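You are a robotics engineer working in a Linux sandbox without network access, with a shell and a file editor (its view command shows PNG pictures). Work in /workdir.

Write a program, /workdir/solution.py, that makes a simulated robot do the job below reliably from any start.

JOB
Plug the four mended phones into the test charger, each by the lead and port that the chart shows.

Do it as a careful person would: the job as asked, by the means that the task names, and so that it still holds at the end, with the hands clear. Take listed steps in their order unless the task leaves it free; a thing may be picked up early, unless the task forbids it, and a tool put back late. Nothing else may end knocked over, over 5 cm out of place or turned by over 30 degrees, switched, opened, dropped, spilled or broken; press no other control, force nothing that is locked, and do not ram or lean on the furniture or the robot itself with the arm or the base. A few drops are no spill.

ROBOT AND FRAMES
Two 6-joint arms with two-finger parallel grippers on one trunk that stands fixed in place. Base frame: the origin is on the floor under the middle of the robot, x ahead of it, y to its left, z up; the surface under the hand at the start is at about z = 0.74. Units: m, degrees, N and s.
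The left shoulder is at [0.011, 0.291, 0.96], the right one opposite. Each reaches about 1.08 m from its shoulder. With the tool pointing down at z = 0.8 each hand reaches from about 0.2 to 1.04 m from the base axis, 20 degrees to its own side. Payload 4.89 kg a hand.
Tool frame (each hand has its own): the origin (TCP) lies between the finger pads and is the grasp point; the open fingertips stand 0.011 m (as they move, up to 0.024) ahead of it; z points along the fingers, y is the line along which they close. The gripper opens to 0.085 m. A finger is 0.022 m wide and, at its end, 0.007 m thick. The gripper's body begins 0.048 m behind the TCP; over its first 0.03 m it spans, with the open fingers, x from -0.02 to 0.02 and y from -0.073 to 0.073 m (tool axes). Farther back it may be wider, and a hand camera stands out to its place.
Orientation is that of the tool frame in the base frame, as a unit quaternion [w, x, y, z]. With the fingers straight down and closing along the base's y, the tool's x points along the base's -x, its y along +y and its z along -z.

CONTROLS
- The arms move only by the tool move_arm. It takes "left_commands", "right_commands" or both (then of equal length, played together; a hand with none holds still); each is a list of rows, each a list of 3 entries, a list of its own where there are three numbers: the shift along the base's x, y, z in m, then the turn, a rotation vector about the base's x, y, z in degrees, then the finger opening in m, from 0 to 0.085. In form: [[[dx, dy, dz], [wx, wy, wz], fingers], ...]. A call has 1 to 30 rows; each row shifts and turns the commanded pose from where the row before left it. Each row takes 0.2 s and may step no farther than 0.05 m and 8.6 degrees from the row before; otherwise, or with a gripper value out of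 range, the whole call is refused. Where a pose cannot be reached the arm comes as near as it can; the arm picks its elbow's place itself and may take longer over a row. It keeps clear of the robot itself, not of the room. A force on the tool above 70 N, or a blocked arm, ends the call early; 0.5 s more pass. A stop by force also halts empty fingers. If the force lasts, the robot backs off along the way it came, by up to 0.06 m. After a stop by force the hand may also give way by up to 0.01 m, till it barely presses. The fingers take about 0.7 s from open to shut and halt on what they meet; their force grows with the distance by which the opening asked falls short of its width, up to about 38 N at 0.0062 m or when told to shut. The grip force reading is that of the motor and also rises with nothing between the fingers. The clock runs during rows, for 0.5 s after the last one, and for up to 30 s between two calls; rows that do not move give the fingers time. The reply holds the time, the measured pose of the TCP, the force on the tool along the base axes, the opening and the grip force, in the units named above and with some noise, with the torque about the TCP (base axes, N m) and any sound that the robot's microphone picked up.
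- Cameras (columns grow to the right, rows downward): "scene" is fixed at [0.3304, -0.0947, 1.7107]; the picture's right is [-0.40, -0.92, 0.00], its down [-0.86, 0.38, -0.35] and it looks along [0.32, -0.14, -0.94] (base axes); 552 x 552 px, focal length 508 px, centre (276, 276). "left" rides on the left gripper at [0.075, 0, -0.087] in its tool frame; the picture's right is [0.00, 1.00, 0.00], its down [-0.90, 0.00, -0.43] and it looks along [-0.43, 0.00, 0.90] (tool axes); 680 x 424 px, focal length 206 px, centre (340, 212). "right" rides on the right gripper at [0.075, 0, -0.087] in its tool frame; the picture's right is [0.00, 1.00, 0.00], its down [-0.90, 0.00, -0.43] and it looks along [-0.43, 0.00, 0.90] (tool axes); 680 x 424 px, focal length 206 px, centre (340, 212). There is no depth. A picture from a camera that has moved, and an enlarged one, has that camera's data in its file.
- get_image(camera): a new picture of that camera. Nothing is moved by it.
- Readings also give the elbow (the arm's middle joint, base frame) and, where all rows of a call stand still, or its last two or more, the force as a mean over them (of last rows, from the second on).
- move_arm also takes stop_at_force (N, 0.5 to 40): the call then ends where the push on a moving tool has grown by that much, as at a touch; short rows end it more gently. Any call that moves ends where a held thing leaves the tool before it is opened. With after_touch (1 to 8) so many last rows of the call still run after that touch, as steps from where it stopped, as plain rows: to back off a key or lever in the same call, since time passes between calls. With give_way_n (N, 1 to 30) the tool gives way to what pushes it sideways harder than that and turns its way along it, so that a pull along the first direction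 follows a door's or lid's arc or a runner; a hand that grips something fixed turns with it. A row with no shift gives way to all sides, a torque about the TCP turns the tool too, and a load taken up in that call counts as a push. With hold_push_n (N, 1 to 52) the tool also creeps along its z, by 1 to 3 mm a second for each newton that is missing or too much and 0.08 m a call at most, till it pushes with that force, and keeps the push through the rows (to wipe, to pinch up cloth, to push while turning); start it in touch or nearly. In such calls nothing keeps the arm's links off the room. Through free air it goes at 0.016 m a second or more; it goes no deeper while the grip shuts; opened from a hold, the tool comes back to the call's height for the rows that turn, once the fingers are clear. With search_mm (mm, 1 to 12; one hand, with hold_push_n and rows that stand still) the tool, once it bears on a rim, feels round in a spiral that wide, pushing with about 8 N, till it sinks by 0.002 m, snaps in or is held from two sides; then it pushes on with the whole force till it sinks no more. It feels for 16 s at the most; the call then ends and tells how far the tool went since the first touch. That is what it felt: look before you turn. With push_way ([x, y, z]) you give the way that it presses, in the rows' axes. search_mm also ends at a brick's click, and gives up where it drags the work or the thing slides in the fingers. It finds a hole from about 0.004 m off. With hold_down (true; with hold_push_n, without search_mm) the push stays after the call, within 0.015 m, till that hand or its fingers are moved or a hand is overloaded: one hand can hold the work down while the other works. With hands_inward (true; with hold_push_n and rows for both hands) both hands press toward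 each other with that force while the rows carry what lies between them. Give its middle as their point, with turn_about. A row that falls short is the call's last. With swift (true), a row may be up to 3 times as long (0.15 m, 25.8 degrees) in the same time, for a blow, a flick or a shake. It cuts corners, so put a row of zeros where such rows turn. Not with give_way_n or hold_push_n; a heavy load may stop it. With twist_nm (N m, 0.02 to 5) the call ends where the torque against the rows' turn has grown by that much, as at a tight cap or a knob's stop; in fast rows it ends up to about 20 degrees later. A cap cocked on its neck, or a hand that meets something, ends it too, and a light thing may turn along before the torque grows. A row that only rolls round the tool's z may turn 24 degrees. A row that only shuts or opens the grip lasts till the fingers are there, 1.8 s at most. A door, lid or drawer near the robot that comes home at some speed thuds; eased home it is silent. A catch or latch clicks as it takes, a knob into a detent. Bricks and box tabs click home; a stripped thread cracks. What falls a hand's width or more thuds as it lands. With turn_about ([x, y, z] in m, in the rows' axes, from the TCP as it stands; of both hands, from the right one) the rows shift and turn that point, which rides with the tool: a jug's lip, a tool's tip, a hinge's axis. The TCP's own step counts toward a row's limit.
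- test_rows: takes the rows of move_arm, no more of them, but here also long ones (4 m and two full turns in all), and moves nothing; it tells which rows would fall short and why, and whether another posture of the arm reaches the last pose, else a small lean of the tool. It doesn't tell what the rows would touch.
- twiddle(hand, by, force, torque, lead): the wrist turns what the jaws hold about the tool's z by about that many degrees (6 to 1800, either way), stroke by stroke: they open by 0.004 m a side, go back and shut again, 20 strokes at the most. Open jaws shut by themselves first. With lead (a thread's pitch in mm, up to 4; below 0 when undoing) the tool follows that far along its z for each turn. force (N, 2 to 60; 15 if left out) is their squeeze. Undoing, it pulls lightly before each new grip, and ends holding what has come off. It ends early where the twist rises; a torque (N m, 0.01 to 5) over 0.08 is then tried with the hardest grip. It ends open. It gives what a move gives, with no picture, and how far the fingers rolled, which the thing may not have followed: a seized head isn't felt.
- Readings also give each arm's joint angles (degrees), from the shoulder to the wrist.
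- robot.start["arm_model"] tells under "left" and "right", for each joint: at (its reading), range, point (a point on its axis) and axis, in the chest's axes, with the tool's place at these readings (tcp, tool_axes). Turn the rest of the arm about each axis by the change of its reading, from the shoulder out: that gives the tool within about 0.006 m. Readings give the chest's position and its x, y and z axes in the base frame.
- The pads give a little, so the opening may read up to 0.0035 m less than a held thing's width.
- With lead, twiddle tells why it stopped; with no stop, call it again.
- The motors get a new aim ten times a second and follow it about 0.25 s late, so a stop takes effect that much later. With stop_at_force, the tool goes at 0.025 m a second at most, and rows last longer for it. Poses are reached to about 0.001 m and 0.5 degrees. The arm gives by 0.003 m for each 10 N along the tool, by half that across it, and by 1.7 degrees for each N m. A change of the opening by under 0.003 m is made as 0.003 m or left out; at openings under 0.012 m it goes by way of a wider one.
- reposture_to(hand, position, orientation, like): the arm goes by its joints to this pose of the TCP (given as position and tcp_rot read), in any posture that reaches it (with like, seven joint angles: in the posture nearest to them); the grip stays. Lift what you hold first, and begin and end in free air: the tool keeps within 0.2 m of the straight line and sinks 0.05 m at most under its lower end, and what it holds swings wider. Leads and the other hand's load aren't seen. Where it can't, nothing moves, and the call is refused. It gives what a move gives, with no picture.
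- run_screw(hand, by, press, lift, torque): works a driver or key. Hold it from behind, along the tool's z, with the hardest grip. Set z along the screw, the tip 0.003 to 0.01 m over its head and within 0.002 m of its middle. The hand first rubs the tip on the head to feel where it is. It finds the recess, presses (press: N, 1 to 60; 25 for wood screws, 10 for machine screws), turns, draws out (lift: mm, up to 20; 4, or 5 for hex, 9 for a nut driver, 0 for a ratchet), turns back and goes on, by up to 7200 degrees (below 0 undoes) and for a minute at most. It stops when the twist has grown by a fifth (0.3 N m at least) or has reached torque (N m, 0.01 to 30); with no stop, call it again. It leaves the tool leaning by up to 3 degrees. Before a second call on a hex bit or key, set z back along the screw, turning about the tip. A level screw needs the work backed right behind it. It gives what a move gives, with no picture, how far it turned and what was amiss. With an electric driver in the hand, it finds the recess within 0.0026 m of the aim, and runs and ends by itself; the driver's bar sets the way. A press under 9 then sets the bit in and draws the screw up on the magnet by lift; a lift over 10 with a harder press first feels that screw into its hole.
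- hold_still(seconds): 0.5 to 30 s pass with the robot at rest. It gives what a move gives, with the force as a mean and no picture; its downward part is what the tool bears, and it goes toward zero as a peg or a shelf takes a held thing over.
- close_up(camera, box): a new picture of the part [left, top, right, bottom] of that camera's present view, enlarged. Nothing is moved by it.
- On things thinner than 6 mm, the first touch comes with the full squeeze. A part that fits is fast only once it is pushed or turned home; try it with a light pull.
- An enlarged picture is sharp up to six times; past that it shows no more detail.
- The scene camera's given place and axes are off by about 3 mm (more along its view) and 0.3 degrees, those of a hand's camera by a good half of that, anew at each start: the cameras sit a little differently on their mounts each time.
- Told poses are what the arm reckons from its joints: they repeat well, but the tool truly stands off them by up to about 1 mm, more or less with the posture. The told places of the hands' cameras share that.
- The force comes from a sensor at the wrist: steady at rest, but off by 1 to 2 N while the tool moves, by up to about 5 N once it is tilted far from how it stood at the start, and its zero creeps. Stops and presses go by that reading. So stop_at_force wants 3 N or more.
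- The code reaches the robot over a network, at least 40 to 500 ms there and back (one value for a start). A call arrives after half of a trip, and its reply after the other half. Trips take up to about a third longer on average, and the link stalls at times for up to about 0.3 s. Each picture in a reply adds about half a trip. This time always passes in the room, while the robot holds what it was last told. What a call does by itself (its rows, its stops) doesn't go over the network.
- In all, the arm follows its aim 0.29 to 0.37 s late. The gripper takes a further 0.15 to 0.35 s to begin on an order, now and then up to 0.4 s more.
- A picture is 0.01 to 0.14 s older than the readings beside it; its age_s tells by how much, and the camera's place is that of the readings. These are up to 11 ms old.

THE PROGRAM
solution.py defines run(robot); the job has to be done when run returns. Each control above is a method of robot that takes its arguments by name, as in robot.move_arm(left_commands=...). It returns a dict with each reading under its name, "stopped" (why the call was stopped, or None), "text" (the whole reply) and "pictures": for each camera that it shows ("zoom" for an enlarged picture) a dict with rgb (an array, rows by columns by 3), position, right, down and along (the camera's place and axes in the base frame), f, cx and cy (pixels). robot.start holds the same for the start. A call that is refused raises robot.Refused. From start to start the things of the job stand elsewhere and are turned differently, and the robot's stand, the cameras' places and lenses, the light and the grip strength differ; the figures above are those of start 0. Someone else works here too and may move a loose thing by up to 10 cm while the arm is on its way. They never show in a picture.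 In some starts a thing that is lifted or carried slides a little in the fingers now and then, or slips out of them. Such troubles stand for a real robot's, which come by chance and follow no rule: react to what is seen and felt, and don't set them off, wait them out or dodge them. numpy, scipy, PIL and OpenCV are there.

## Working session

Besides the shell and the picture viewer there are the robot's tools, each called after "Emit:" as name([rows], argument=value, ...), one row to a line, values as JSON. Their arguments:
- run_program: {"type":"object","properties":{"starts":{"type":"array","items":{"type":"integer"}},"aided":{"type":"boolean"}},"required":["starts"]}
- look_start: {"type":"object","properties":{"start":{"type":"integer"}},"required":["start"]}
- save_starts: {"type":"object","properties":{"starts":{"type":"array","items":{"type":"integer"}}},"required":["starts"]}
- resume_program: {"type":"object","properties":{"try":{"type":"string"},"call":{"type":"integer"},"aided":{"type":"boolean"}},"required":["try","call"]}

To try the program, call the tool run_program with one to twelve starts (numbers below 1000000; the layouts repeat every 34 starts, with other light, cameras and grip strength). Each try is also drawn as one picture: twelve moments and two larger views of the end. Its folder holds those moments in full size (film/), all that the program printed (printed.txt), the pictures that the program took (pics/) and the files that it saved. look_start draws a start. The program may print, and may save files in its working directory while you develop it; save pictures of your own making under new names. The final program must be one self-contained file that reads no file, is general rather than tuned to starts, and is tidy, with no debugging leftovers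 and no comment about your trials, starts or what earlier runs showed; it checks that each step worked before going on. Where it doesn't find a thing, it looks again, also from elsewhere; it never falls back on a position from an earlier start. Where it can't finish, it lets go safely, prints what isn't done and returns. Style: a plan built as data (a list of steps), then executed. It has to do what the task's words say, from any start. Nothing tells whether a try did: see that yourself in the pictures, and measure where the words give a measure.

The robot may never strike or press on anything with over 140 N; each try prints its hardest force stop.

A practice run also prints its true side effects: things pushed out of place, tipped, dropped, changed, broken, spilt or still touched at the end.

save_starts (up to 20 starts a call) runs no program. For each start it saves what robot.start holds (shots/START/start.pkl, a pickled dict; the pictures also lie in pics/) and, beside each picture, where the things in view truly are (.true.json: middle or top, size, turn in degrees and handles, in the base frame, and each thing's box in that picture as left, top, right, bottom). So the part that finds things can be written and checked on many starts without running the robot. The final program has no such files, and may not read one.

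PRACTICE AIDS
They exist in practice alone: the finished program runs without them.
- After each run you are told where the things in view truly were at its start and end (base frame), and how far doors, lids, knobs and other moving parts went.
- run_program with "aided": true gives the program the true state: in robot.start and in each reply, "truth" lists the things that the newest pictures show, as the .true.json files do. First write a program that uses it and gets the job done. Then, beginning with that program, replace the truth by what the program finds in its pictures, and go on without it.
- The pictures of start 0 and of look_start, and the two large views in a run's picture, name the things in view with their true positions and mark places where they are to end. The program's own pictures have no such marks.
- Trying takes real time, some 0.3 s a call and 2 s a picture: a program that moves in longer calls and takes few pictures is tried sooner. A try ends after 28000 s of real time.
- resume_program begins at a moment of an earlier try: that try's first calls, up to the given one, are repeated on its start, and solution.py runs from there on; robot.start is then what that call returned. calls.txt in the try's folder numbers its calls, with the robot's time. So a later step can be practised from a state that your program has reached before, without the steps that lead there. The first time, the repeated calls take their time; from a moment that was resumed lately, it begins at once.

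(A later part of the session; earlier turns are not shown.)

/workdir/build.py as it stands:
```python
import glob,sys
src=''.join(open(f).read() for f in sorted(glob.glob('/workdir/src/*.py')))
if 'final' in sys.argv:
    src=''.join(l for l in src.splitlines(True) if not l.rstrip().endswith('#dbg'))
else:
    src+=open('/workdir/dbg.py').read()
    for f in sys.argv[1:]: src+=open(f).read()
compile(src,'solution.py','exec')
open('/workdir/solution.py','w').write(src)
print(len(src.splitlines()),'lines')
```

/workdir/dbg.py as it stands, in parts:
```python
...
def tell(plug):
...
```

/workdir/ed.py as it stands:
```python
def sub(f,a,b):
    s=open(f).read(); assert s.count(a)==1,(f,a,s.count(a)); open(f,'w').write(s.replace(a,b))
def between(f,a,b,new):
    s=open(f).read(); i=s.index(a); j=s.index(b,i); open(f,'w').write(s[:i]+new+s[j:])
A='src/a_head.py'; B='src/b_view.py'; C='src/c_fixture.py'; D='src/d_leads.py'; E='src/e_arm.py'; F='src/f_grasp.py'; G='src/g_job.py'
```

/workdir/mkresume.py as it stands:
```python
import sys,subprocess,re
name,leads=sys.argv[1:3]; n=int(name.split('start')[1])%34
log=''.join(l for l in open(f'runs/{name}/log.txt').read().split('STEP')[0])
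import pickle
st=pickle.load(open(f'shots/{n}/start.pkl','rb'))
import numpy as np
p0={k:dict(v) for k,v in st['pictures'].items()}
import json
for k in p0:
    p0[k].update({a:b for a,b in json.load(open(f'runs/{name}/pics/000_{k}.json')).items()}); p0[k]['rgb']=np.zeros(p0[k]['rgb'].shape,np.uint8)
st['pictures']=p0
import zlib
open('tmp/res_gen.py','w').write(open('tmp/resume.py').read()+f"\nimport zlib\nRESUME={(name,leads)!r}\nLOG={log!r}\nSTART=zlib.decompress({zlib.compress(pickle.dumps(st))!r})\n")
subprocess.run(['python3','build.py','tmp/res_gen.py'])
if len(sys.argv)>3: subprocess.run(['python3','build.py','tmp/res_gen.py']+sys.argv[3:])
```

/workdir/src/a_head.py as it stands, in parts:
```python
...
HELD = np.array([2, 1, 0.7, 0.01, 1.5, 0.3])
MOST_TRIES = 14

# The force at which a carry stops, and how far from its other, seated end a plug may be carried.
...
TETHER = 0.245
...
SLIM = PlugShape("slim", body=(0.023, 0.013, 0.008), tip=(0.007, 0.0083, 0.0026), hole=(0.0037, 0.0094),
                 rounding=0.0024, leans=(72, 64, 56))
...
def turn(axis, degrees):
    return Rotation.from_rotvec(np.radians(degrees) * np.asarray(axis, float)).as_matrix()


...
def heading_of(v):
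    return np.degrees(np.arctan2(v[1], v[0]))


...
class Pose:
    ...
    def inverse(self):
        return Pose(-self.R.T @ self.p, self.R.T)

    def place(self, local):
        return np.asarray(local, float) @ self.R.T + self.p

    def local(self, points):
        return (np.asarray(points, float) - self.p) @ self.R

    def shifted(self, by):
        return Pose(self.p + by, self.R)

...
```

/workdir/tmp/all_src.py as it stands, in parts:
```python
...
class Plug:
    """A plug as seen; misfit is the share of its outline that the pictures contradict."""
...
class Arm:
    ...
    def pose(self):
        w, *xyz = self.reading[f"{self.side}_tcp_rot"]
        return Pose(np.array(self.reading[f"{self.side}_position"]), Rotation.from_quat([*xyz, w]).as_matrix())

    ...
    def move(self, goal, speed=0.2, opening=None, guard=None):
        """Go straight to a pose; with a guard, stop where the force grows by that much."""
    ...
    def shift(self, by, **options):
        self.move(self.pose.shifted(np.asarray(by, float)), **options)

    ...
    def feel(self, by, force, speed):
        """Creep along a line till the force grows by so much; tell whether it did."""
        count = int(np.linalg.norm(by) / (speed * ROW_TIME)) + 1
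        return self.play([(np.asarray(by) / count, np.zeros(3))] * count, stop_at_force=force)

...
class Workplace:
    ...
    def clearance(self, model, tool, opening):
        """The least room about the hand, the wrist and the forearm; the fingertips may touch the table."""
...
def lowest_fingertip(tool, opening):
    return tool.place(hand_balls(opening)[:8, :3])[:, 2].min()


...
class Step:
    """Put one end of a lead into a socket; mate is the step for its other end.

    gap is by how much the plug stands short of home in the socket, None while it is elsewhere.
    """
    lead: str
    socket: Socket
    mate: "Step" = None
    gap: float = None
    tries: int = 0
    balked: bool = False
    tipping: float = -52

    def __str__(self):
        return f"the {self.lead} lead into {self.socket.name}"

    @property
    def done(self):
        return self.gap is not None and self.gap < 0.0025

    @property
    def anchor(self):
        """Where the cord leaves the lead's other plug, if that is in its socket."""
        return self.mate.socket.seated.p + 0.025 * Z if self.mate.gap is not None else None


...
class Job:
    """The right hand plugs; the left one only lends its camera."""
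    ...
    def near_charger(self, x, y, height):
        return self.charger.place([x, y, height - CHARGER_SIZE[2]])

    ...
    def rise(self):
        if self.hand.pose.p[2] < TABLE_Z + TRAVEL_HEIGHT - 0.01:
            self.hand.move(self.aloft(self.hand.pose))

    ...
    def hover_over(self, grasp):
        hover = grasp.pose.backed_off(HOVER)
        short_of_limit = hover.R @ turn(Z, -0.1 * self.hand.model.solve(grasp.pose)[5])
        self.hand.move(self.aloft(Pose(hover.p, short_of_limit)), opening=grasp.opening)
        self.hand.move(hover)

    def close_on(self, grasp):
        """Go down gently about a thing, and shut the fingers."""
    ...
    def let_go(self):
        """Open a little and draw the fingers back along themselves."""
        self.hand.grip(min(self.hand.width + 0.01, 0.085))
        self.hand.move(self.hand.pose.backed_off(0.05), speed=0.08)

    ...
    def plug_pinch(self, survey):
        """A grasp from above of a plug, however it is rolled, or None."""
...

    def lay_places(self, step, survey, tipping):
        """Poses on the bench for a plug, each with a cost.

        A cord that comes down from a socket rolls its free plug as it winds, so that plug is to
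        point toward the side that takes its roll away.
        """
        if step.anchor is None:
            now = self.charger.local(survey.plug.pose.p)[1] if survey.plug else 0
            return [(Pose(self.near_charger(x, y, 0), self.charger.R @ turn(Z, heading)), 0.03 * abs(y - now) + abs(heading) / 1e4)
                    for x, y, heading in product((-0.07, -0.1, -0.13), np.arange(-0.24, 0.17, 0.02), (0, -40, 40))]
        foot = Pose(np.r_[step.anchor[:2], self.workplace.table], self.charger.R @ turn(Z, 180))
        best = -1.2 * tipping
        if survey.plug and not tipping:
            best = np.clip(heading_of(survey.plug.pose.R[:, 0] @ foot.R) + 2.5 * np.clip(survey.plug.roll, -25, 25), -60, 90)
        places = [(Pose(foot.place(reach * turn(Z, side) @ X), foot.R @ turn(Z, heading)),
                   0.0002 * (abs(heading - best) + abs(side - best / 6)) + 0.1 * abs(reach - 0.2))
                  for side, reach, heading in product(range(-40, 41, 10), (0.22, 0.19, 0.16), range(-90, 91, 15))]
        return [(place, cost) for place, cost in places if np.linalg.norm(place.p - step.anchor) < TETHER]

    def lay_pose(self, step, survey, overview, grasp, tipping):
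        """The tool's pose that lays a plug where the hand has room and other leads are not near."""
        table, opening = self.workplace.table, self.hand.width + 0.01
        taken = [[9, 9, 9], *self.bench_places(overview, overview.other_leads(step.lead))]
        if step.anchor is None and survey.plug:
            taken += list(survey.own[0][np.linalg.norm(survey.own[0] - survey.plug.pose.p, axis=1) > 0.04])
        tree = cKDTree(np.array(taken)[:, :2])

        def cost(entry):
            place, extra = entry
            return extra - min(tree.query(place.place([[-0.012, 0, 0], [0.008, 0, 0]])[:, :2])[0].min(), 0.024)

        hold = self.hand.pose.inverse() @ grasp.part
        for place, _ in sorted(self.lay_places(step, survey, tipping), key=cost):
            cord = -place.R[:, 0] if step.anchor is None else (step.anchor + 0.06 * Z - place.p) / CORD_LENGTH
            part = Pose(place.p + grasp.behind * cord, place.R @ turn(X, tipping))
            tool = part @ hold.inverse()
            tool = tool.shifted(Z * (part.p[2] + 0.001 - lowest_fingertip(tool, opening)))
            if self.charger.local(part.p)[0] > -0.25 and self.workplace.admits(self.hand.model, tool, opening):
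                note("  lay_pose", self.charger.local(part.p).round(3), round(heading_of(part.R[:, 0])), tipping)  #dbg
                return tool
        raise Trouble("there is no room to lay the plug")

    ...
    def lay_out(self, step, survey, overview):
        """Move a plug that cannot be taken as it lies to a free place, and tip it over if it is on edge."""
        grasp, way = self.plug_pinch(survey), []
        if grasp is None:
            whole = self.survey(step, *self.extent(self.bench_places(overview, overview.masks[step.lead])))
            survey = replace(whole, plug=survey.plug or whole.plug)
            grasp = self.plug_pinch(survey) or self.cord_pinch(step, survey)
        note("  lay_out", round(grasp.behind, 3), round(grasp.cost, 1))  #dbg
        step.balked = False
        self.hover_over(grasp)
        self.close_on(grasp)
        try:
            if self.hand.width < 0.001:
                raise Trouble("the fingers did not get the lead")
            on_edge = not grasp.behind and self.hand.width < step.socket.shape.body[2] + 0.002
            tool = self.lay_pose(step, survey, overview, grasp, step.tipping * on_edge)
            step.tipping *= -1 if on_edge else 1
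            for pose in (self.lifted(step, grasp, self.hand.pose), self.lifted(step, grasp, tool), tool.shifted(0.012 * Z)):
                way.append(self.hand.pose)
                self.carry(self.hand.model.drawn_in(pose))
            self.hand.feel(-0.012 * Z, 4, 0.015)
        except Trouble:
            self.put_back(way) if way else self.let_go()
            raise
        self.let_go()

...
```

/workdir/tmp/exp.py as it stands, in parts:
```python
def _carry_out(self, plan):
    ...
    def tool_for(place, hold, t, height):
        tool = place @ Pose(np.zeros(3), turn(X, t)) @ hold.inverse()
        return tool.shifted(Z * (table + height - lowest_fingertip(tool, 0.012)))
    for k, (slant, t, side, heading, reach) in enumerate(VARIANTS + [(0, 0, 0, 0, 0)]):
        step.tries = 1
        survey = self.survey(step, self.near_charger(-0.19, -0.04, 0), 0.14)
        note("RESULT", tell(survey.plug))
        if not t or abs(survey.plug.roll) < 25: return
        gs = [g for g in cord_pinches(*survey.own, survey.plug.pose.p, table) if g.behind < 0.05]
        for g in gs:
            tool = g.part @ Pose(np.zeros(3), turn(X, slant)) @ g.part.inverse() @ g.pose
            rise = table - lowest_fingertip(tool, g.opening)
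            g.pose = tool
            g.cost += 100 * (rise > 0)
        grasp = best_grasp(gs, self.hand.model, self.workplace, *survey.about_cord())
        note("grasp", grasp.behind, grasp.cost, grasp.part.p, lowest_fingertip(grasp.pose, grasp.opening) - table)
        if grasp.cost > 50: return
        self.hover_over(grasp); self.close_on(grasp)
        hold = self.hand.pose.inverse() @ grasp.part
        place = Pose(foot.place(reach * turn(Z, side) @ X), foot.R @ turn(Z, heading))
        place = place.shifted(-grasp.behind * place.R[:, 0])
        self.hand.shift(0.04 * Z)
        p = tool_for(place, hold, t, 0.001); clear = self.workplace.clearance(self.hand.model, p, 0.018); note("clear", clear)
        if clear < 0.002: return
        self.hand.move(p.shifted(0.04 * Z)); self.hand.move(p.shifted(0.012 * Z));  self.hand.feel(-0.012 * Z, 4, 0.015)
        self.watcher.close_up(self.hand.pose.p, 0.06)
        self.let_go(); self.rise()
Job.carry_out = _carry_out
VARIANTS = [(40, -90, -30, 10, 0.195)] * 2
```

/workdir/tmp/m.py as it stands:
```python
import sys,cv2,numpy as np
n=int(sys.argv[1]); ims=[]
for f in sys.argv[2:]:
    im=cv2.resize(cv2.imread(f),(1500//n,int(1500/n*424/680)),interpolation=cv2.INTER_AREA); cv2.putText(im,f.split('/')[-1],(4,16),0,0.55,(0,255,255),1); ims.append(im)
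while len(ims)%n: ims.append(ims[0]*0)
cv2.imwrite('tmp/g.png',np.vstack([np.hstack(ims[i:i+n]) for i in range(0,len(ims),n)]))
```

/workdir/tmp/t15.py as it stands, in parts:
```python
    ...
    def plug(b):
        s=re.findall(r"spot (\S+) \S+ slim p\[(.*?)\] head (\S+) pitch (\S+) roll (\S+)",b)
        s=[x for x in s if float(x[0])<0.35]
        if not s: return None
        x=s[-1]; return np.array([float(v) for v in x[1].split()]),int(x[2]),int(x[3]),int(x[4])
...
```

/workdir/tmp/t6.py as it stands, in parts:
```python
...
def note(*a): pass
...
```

```bash
cd /workdir && python3 - <<'EOF'
s=open('tmp/exp.py').read()
s=s.replace("if g.behind < 0.05]","if 0.045 < g.behind < 0.07]")
s=s.replace("place = place.shifted(-grasp.behind * place.R[:, 0])","place = place.shifted(-grasp.behind * place.R[:, 0]) @ Pose(np.zeros(3), turn(Y, 8))")
s=s.replace("[(40, -90, -30, 10, 0.195)]","[(45, -85, 5, 25, 0.2)]")
open('tmp/exp.py','w').write(s)
EOF
python3 mkresume.py 015_start31 red tmp/exp.py
```

```text
1644 lines
1678 lines
```

Emit:
resume_program(try="015_start31", call=489)

```text
start 31: the program ran to its end; ended at 1241 s after 55 calls; force stops 0; side effects: none; picture: runs/027_start31/film.png
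truly, at the start (base frame, m): yellow lead middle [0.638, -0.065, 0.742]; wide yellow plug middle [0.739, -0.07, 0.744], turned -105.0 degrees; slim yellow plug middle [0.725, -0.117, 0.744], turned -107.0 degrees; blue lead middle [0.604, -0.211, 0.742]; wide blue plug middle [0.706, -0.212, 0.744], turned -105.0 degrees; slim blue plug middle [0.693, -0.261, 0.744], turned -105.0 degrees; orange lead middle [0.731, -0.42, 0.742]; wide orange plug middle [0.817, -0.366, 0.744], turned -72.0 degrees; slim orange plug middle [0.832, -0.413, 0.744], turned -72.0 degrees; red lead middle [0.588, -0.001, 0.743]; wide red plug middle [0.689, 0.033, 0.744], turned -80.0 degrees; slim red plug middle [0.677, 0.009, 0.744], turned -68.0 degrees; minus contact middle [0.656, 0.169, 0.755], turned -90.0 degrees; bridge contact middle [0.656, 0.121, 0.755], turned -90.0 degrees; bridge contact middle [0.722, 0.169, 0.755], turned -90.0 degrees; plus contact middle [0.722, 0.121, 0.755], turned -90.0 degrees
truly, at the end (base frame, m): yellow lead middle [0.876, -0.068, 0.867]; wide yellow plug middle [0.826, -0.099, 0.789], turned 90.0 degrees; slim yellow plug middle [0.903, -0.124, 0.899], turned 90.0 degrees; blue lead middle [0.85, -0.053, 0.854]; wide blue plug middle [0.826, -0.143, 0.788], turned 90.0 degrees; slim blue plug middle [0.903, -0.042, 0.899], turned 90.0 degrees; orange lead middle [0.857, -0.267, 0.849]; wide orange plug middle [0.826, -0.187, 0.789], turned 89.0 degrees; slim orange plug middle [0.903, -0.288, 0.899], turned 91.0 degrees; red lead middle [0.768, -0.199, 0.785]; wide red plug middle [0.826, -0.231, 0.789], turned 91.0 degrees; slim red plug middle [0.631, -0.242, 0.749], turned 6.0 degrees; green phone middle [0.903, -0.288, 0.816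], turned -90.0 degrees; black phone middle [0.903, -0.206, 0.816], turned -90.0 degrees; pink phone middle [0.903, -0.124, 0.816], turned -90.0 degrees; white phone middle [0.903, -0.042, 0.816], turned -90.0 degrees
```

```bash
cd /workdir; grep -v "spot\|kept\|review" runs/027_start31/log.txt; ls runs/027_start31/pics | tail -12
```

```text
RESULT slim p[ 0.6254 -0.244   0.7483] head -174 pitch -8 roll 83
grasp 0.05 6.145845117283962 [ 0.6744 -0.2363  0.7537] 0.0006009992948791121
  closed 0.002 [-0.5 -0.1 -1.8]
clear 0.007863634093734582
RESULT slim p[ 0.6312 -0.2435  0.7485] head -174 pitch -11 roll -90
grasp 0.05 5.123600056755227 [ 0.6787 -0.2371  0.7572] 0.0020421789513189736
  closed 0.0023 [0.  0.6 0.3]
clear 0.007873176069172925
RESULT slim p[ 0.6304 -0.2419  0.7482] head -174 pitch -10 roll -90
END ['the red lead into the black phone']
580_zoom.json
580_zoom.png
583_zoom.json
583_zoom.png
593_zoom.json
593_zoom.png
598_zoom.json
598_zoom.png
600_zoom.json
600_zoom.png
602_zoom.json
602_zoom.png
```

```bash
cd /workdir && python3 tmp/m.py 2 runs/026_start31/pics/574_zoom.png runs/027_start31/pics/574_zoom.png runs/027_start31/pics/593_zoom.png runs/027_start31/pics/563_zoom.png
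```

```text
[ WARN:0@0.026] global loadsave.cpp:275 findDecoder imread_('runs/027_start31/pics/574_zoom.png'): can't open/read file: check file path/integrity
Traceback (most recent call last):
  File "/workdir/tmp/m.py", line 4, in <module>
    im=cv2.resize(cv2.imread(f),(1500//n,int(1500/n*424/680)),interpolation=cv2.INTER_AREA); cv2.putText(im,f.split('/')[-1],(4,16),0,0.55,(0,255,255),1); ims.append(im)
cv2.error: OpenCV(4.12.0) /io/opencv/modules/imgproc/src/resize.cpp:4208: error: (-215:Assertion failed) !ssize.empty() in function 'resize'
```

View /workdir/tmp/g.png

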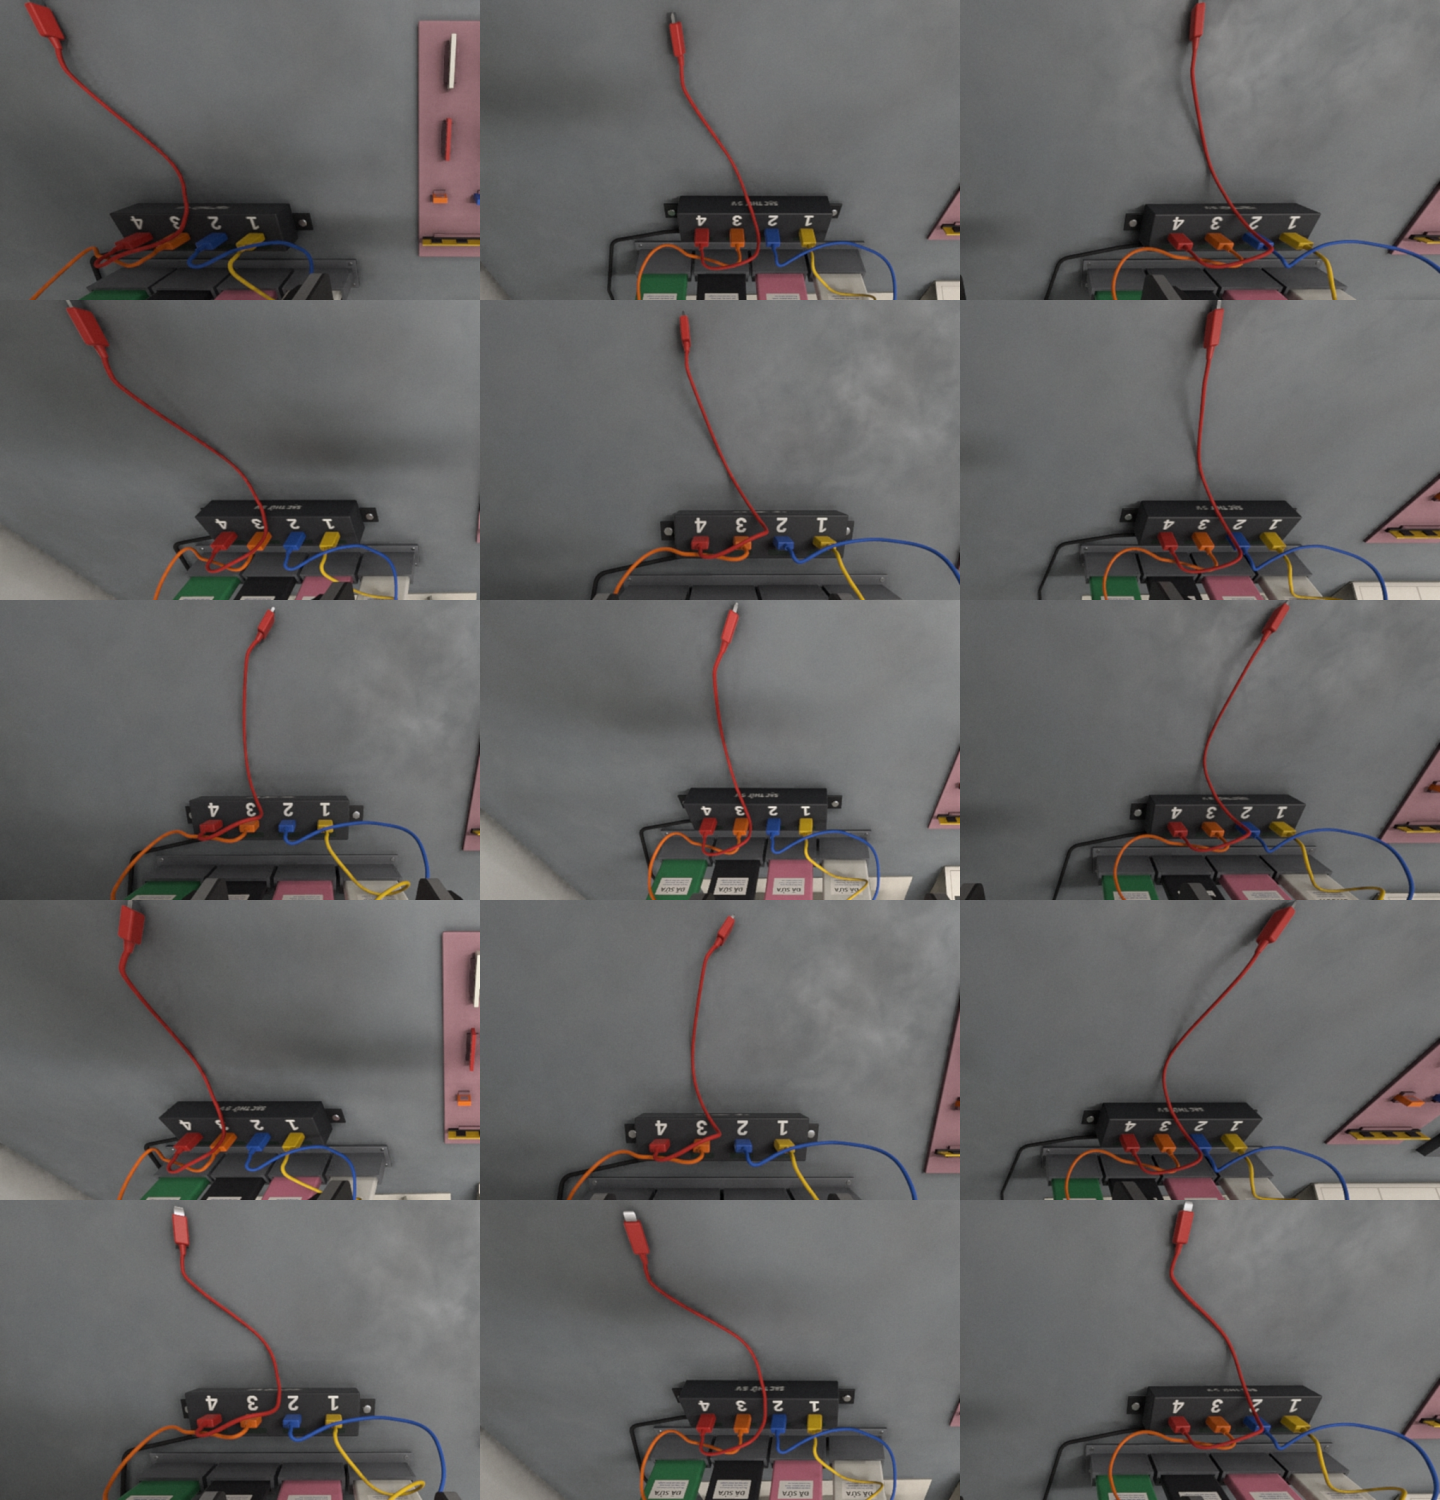

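```bash
cd /workdir && cat > tmp/exp.py <<'EOF'

def _carry_out(self, plan):
    step = [s for s in plan if not s.done][0]
    table = self.workplace.table
    foot = Pose(np.r_[step.anchor[:2], table], self.charger.R @ turn(Z, 180))
    def tool_for(place, hold, t, height):
        tool = place @ Pose(np.zeros(3), turn(X, t)) @ hold.inverse()
        return tool.shifted(Z * (table + height - lowest_fingertip(tool, 0.018)))
    for k, (t, side, heading, reach) in enumerate(VARIANTS + [(0, 0, 0, 0)]):
        step.tries = 1
        survey = self.survey(step, self.near_charger(-0.17, 0.0, 0), 0.15)
        note("RESULT", tell(survey.plug))
        if not t or abs(survey.plug.roll) < 25: return
        grasp = self.plug_pinch(survey)
        self.hover_over(grasp); self.close_on(grasp)
        hold = self.hand.pose.inverse() @ grasp.part
        place = Pose(foot.place(reach * turn(Z, side) @ X), foot.R @ turn(Z, heading))
        self.hand.shift(0.04 * Z)
        p = tool_for(place, hold, t, 0.001); clear = self.workplace.clearance(self.hand.model, p, 0.018); note("clear", clear)
        if clear < 0.002: self.hand.feel(-0.04 * Z, 4, 0.015); self.let_go(); self.rise(); continue
        self.hand.move(p.shifted(0.04 * Z)); self.hand.move(p.shifted(0.012 * Z));  self.hand.feel(-0.012 * Z, 4, 0.015)
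        self.let_go(); self.rise()
Job.carry_out = _carry_out
VARIANTS = [(52, -40, -75, 0.195), (52, -30, -75, 0.195), (-52, -15, 35, 0.195), (-52, -5, 45, 0.195)]
EOF
python3 mkresume.py 015_start31 red tmp/exp.py
```

```text
1644 lines
1668 lines
```

Emit:
resume_program(try="015_start31", call=489)

```text
start 31: the program crashed; ended at 1224 s after 43 calls; force stops 0; side effects: charge yellow lead is still touched; picture: runs/028_start31/film.png
truly, at the start (base frame, m): yellow lead middle [0.638, -0.065, 0.742]; wide yellow plug middle [0.739, -0.07, 0.744], turned -105.0 degrees; slim yellow plug middle [0.725, -0.117, 0.744], turned -107.0 degrees; blue lead middle [0.604, -0.211, 0.742]; wide blue plug middle [0.706, -0.212, 0.744], turned -105.0 degrees; slim blue plug middle [0.693, -0.261, 0.744], turned -105.0 degrees; orange lead middle [0.731, -0.42, 0.742]; wide orange plug middle [0.817, -0.366, 0.744], turned -72.0 degrees; slim orange plug middle [0.832, -0.413, 0.744], turned -72.0 degrees; red lead middle [0.588, -0.001, 0.743]; wide red plug middle [0.689, 0.033, 0.744], turned -80.0 degrees; slim red plug middle [0.677, 0.009, 0.744], turned -68.0 degrees; minus contact middle [0.656, 0.169, 0.755], turned -90.0 degrees; bridge contact middle [0.656, 0.121, 0.755], turned -90.0 degrees; bridge contact middle [0.722, 0.169, 0.755], turned -90.0 degrees; plus contact middle [0.722, 0.121, 0.755], turned -90.0 degrees
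truly, at the end (base frame, m): yellow lead middle [0.875, -0.071, 0.863]; slim yellow plug middle [0.903, -0.124, 0.899], turned 90.0 degrees; blue lead middle [0.85, -0.053, 0.854]; wide blue plug middle [0.826, -0.143, 0.788], turned 90.0 degrees; orange lead middle [0.857, -0.267, 0.849]; wide orange plug middle [0.826, -0.187, 0.789], turned 89.0 degrees; red lead middle [0.766, -0.189, 0.785]; slim red plug middle [0.65, -0.139, 0.749], turned -61.0 degrees; pink phone middle [0.903, -0.124, 0.816], turned -90.0 degrees; black phone middle [0.903, -0.206, 0.816], turned -90.0 degrees; white phone middle [0.903, -0.042, 0.816], turned -90.0 degrees; bridge contact middle [0.656, 0.121, 0.755], turned -90.0 degrees; plus contact middle [0.722, 0.121, 0.755], turned -90.0 degrees; heat sensor middle [0.786, 0.115, 0.755], turned -90.0 degrees; green phone middle [0.903, -0.288, 0.816], turned -90.0 degrees; contact rest middle [0.748, 0.145, 0.745], turned -90.0 degrees
Traceback (most recent call last):
  File "solution.py", line 1638, in run
    job.carry_out([s for s in plan if s.lead in upto.split(',') or s.done])
    ~~~~~~~~~~~~~^^^^^^^^^^^^^^^^^^^^^^^^^^^^^^^^^^^^^^^^^^^^^^^^^^^^^^^^^^
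  File "solution.py", line 1666, in _carry_out
    self.let_go(); self.rise()
    ~~~~~~~~~~~^^
  File "solution.py", line 1243, in let_go
    self.hand.move(self.hand.pose.backed_off(0.05), speed=0.08)
    ~~~~~~~~~~~~~~^^^^^^^^^^^^^^^^^^^^^^^^^^^^^^^^^^^^^^^^^^^^^
  File "solution.py", line 738, in move
    raise Trouble("a pose is out of reach")
<run_path>.Trouble: a pose is out of reach
```

```bash
cd /workdir; grep -v "spot\|kept\|review" runs/028_start31/log.txt
```

```text
RESULT slim p[ 0.6252 -0.2441  0.7483] head -174 pitch -8 roll 83
  closed 0.0081 [ 0.4 -0.6 -0.5]
clear -inf
RESULT slim p[ 0.6251 -0.2438  0.7479] head -173 pitch -8 roll -90
  closed 0.0081 [ 0.5  0.1 -0.8]
clear 0.008000360603516719
```

```bash
cd /workdir && python3 - <<'EOF'
from ed import *
sub(A,'''MOST_TRIES = 14
''','''# Ways to lay a plug over that stands on edge, in degrees: how far to roll it, and its bearing and
# its heading, both from straight in front of its other end.
TIPPINGS = ((-52, 15, 40), (-52, -15, 35), (-52, 10, -50), (52, -20, -50))
MOST_TRIES = 14
''')
sub(G,"    tipping: float = -52\n","    tipped: int = 0\n")
between(G,"    def lay_places(","    def lay_pose(",'''    def lay_places(self, step, survey, on_edge):
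        """Poses on the bench for a plug, each with a cost.

        A cord that comes down from a socket rolls its free plug as it winds, so that plug is to
        point toward the side that takes its roll away.
        """
        tipping, best_bearing, best_heading = TIPPINGS[step.tipped % len(TIPPINGS)] if on_edge else (0, 10, 30)
        if step.anchor is None:
            now = self.charger.local(survey.plug.pose.p)[1] if survey.plug else 0
            return [(Pose(self.near_charger(x, y, 0), self.charger.R @ turn(Z, heading) @ turn(X, tipping)),
                     0.03 * abs(y - now) + abs(heading) / 1e4)
                    for x, y, heading in product((-0.07, -0.1, -0.13), np.arange(-0.24, 0.17, 0.02), (0, -40, 40))]
        foot = Pose(np.r_[step.anchor[:2], self.workplace.table], self.charger.R @ turn(Z, 180))
        if survey.plug and not on_edge:
            best_heading = np.clip(heading_of(survey.plug.pose.R[:, 0] @ foot.R) + 2.5 * np.clip(survey.plug.roll, -25, 25), -60, 90)
            best_bearing = best_heading / 6
        places = [(Pose(foot.place(reach * turn(Z, bearing) @ X), foot.R @ turn(Z, heading) @ turn(X, tipping)),
                   0.0002 * (abs(heading - best_heading) + abs(bearing - best_bearing)) + 0.1 * abs(reach - 0.195))
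                  for bearing, reach, heading in product(range(-45, 46, 10), (0.22, 0.19, 0.16), range(-85, 96, 15))]
        return [(place, cost) for place, cost in places if np.linalg.norm(place.p - step.anchor) < TETHER]

''')
sub(G,"def lay_pose(self, step, survey, overview, grasp, tipping):","def lay_pose(self, step, survey, overview, grasp, on_edge):")
sub(G,"self.lay_places(step, survey, tipping)","self.lay_places(step, survey, on_edge)")
sub(G,'''            part = Pose(place.p + grasp.behind * cord, place.R @ turn(X, tipping))
''','''            part = place.shifted(grasp.behind * cord)
''')
sub(G,"round(heading_of(part.R[:, 0])), tipping)","round(heading_of(part.R[:, 0])), round(Plug(SLIM, part, 0).roll))")
sub(G,'''            tool = self.lay_pose(step, survey, overview, grasp, step.tipping * on_edge)
            step.tipping *= -1 if on_edge else 1
''','''            tool = self.lay_pose(step, survey, overview, grasp, on_edge)
            step.tipped += on_edge
''')
EOF
grep -n "tipping" tmp/t6.py; python3 mkresume.py 015_start31 red
```

```text
1649 lines
```

Emit:
resume_program(try="015_start31", call=489, aided=true)

```text
start 31: the program ran to its end; ended at 1389 s after 127 calls; force stops 0; side effects: none; picture: runs/029_start31/film.png
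truly, at the start (base frame, m): yellow lead middle [0.638, -0.065, 0.742]; wide yellow plug middle [0.739, -0.07, 0.744], turned -105.0 degrees; slim yellow plug middle [0.725, -0.117, 0.744], turned -107.0 degrees; blue lead middle [0.604, -0.211, 0.742]; wide blue plug middle [0.706, -0.212, 0.744], turned -105.0 degrees; slim blue plug middle [0.693, -0.261, 0.744], turned -105.0 degrees; orange lead middle [0.731, -0.42, 0.742]; wide orange plug middle [0.817, -0.366, 0.744], turned -72.0 degrees; slim orange plug middle [0.832, -0.413, 0.744], turned -72.0 degrees; red lead middle [0.588, -0.001, 0.743]; wide red plug middle [0.689, 0.033, 0.744], turned -80.0 degrees; slim red plug middle [0.677, 0.009, 0.744], turned -68.0 degrees; minus contact middle [0.656, 0.169, 0.755], turned -90.0 degrees; bridge contact middle [0.656, 0.121, 0.755], turned -90.0 degrees; bridge contact middle [0.722, 0.169, 0.755], turned -90.0 degrees; plus contact middle [0.722, 0.121, 0.755], turned -90.0 degrees
truly, at the end (base frame, m): yellow lead middle [0.876, -0.068, 0.867]; wide yellow plug middle [0.826, -0.099, 0.789], turned 90.0 degrees; slim yellow plug middle [0.903, -0.124, 0.899], turned 90.0 degrees; blue lead middle [0.85, -0.053, 0.854]; wide blue plug middle [0.826, -0.143, 0.788], turned 90.0 degrees; slim blue plug middle [0.903, -0.042, 0.899], turned 90.0 degrees; orange lead middle [0.858, -0.267, 0.849]; wide orange plug middle [0.826, -0.187, 0.789], turned 89.0 degrees; slim orange plug middle [0.903, -0.288, 0.899], turned 91.0 degrees; red lead middle [0.856, -0.189, 0.864]; wide red plug middle [0.826, -0.231, 0.789], turned 91.0 degrees; slim red plug middle [0.903, -0.206, 0.899], turned 88.0 degrees; black phone middle [0.903, -0.206, 0.816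], turned -90.0 degrees; green phone middle [0.903, -0.288, 0.816], turned -90.0 degrees; pink phone middle [0.903, -0.124, 0.816], turned -90.0 degrees; white phone middle [0.903, -0.042, 0.816], turned -90.0 degrees
```

```bash
cd /workdir; grep -v "kept\|review" runs/029_start31/log.txt | cut -c1-170
```

```text
  covered red 0
STEP the red lead into the black phone 0 (1162.8, 2, 17)
  spot 0.15 1.0 slim p[ 0.6255 -0.2442  0.7482] head -173 pitch -7 roll 83 | slim red plug err [ 0.2  0.9 -0.7]
  spot 0.56 1.0 slim p[ 0.8355 -0.2263  0.781 ] head -153 pitch 74 roll 10 | wide red plug err [ 9.7  4.8 -8.7]
  spot 0.13 1.0 slim p[ 0.6254 -0.2443  0.7485] head -173 pitch -8 roll 81 | slim red plug err [ 0.1  0.8 -0.4]
  grasp []
  lay_out 0.0 0.0
  closed 0.0081 [ 0.1  0.  -0.5]
  lay_pose [-0.189 -0.083 -0.036] -130 -52
  covered red 0
STEP the red lead into the black phone 1 (1228.7, 6, 51)
  spot 0.12 1.0 slim p[ 0.6355 -0.2395  0.7481] head -173 pitch -3 roll 58 | slim red plug err [0.2 0.6 0.2]
  spot 0.11 1.0 slim p[ 0.6353 -0.2395  0.7478] head -173 pitch -3 roll 61 | slim red plug err [ 0.1  0.6 -0.2]
  grasp []
  lay_out 0.0 0.0
  closed 0.0081 [ 0.3  0.2 -0.4]
  lay_pose [-0.184 -0.017 -0.036] -145 -52
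  covered red 1
STEP the red lead into the black phone 2 (1293.1, 9, 85)
  spot 0.09 1.0 slim p[ 0.64   -0.178   0.7461] head 176 pitch -1 roll 9 | slim red plug err [0.7 1.  0.1]
  spot 0.1 1.0 slim p[ 0.6398 -0.178   0.7459] head 176 pitch -0 roll 15 | slim red plug err [ 0.5  1.  -0.1]
  grasp (np.float64(2.7), 0.025)
  hover 0.11 slim p[ 0.6397 -0.1781  0.7459] head 176 pitch -0 roll 14 | slim red plug err [ 0.5  0.9 -0.1]
  closed 0.0136 [-0.3  1.  -0.9]
  tilt [-0.7 -0.7  0. ]
  inspect [0.08 0.18] [ 0.  -0.   0.7] [-0.7 -0.  -0. ]  slim red plug err [0.3 0.3 0.1]
  push 20 [ 2.6  0.5 -0. ] None 0.0133
  push 34 [ 9.5 -0.3 -0.4] snap 0.0133
END []
```

```bash
cd /workdir && python3 build.py && cp -r src tmp/src_030 && cp solution.py tmp/solution_030.py && timeout 550 python3 tmp/t6.py 2>&1 | tail -5
```

```text
1614 lines
  post [0.1   0.33  0.254] [  9.7497  48.9055  57.4963 134.7864  37.0331 -55.9244]
  post [0.055 0.33  0.254] [ 10.8708  43.3162  70.2039 152.9008  43.2726 -41.59  ]
   lay 0 77 (-0.13, 0.2) 0 ok 0 clear -0.0
   lay 3 77 (-0.13, 0.2) 0 ok 0 clear -0.0
   lay 2 77 (-0.13, 0.2) 0 ok 0 clear -0.0
```

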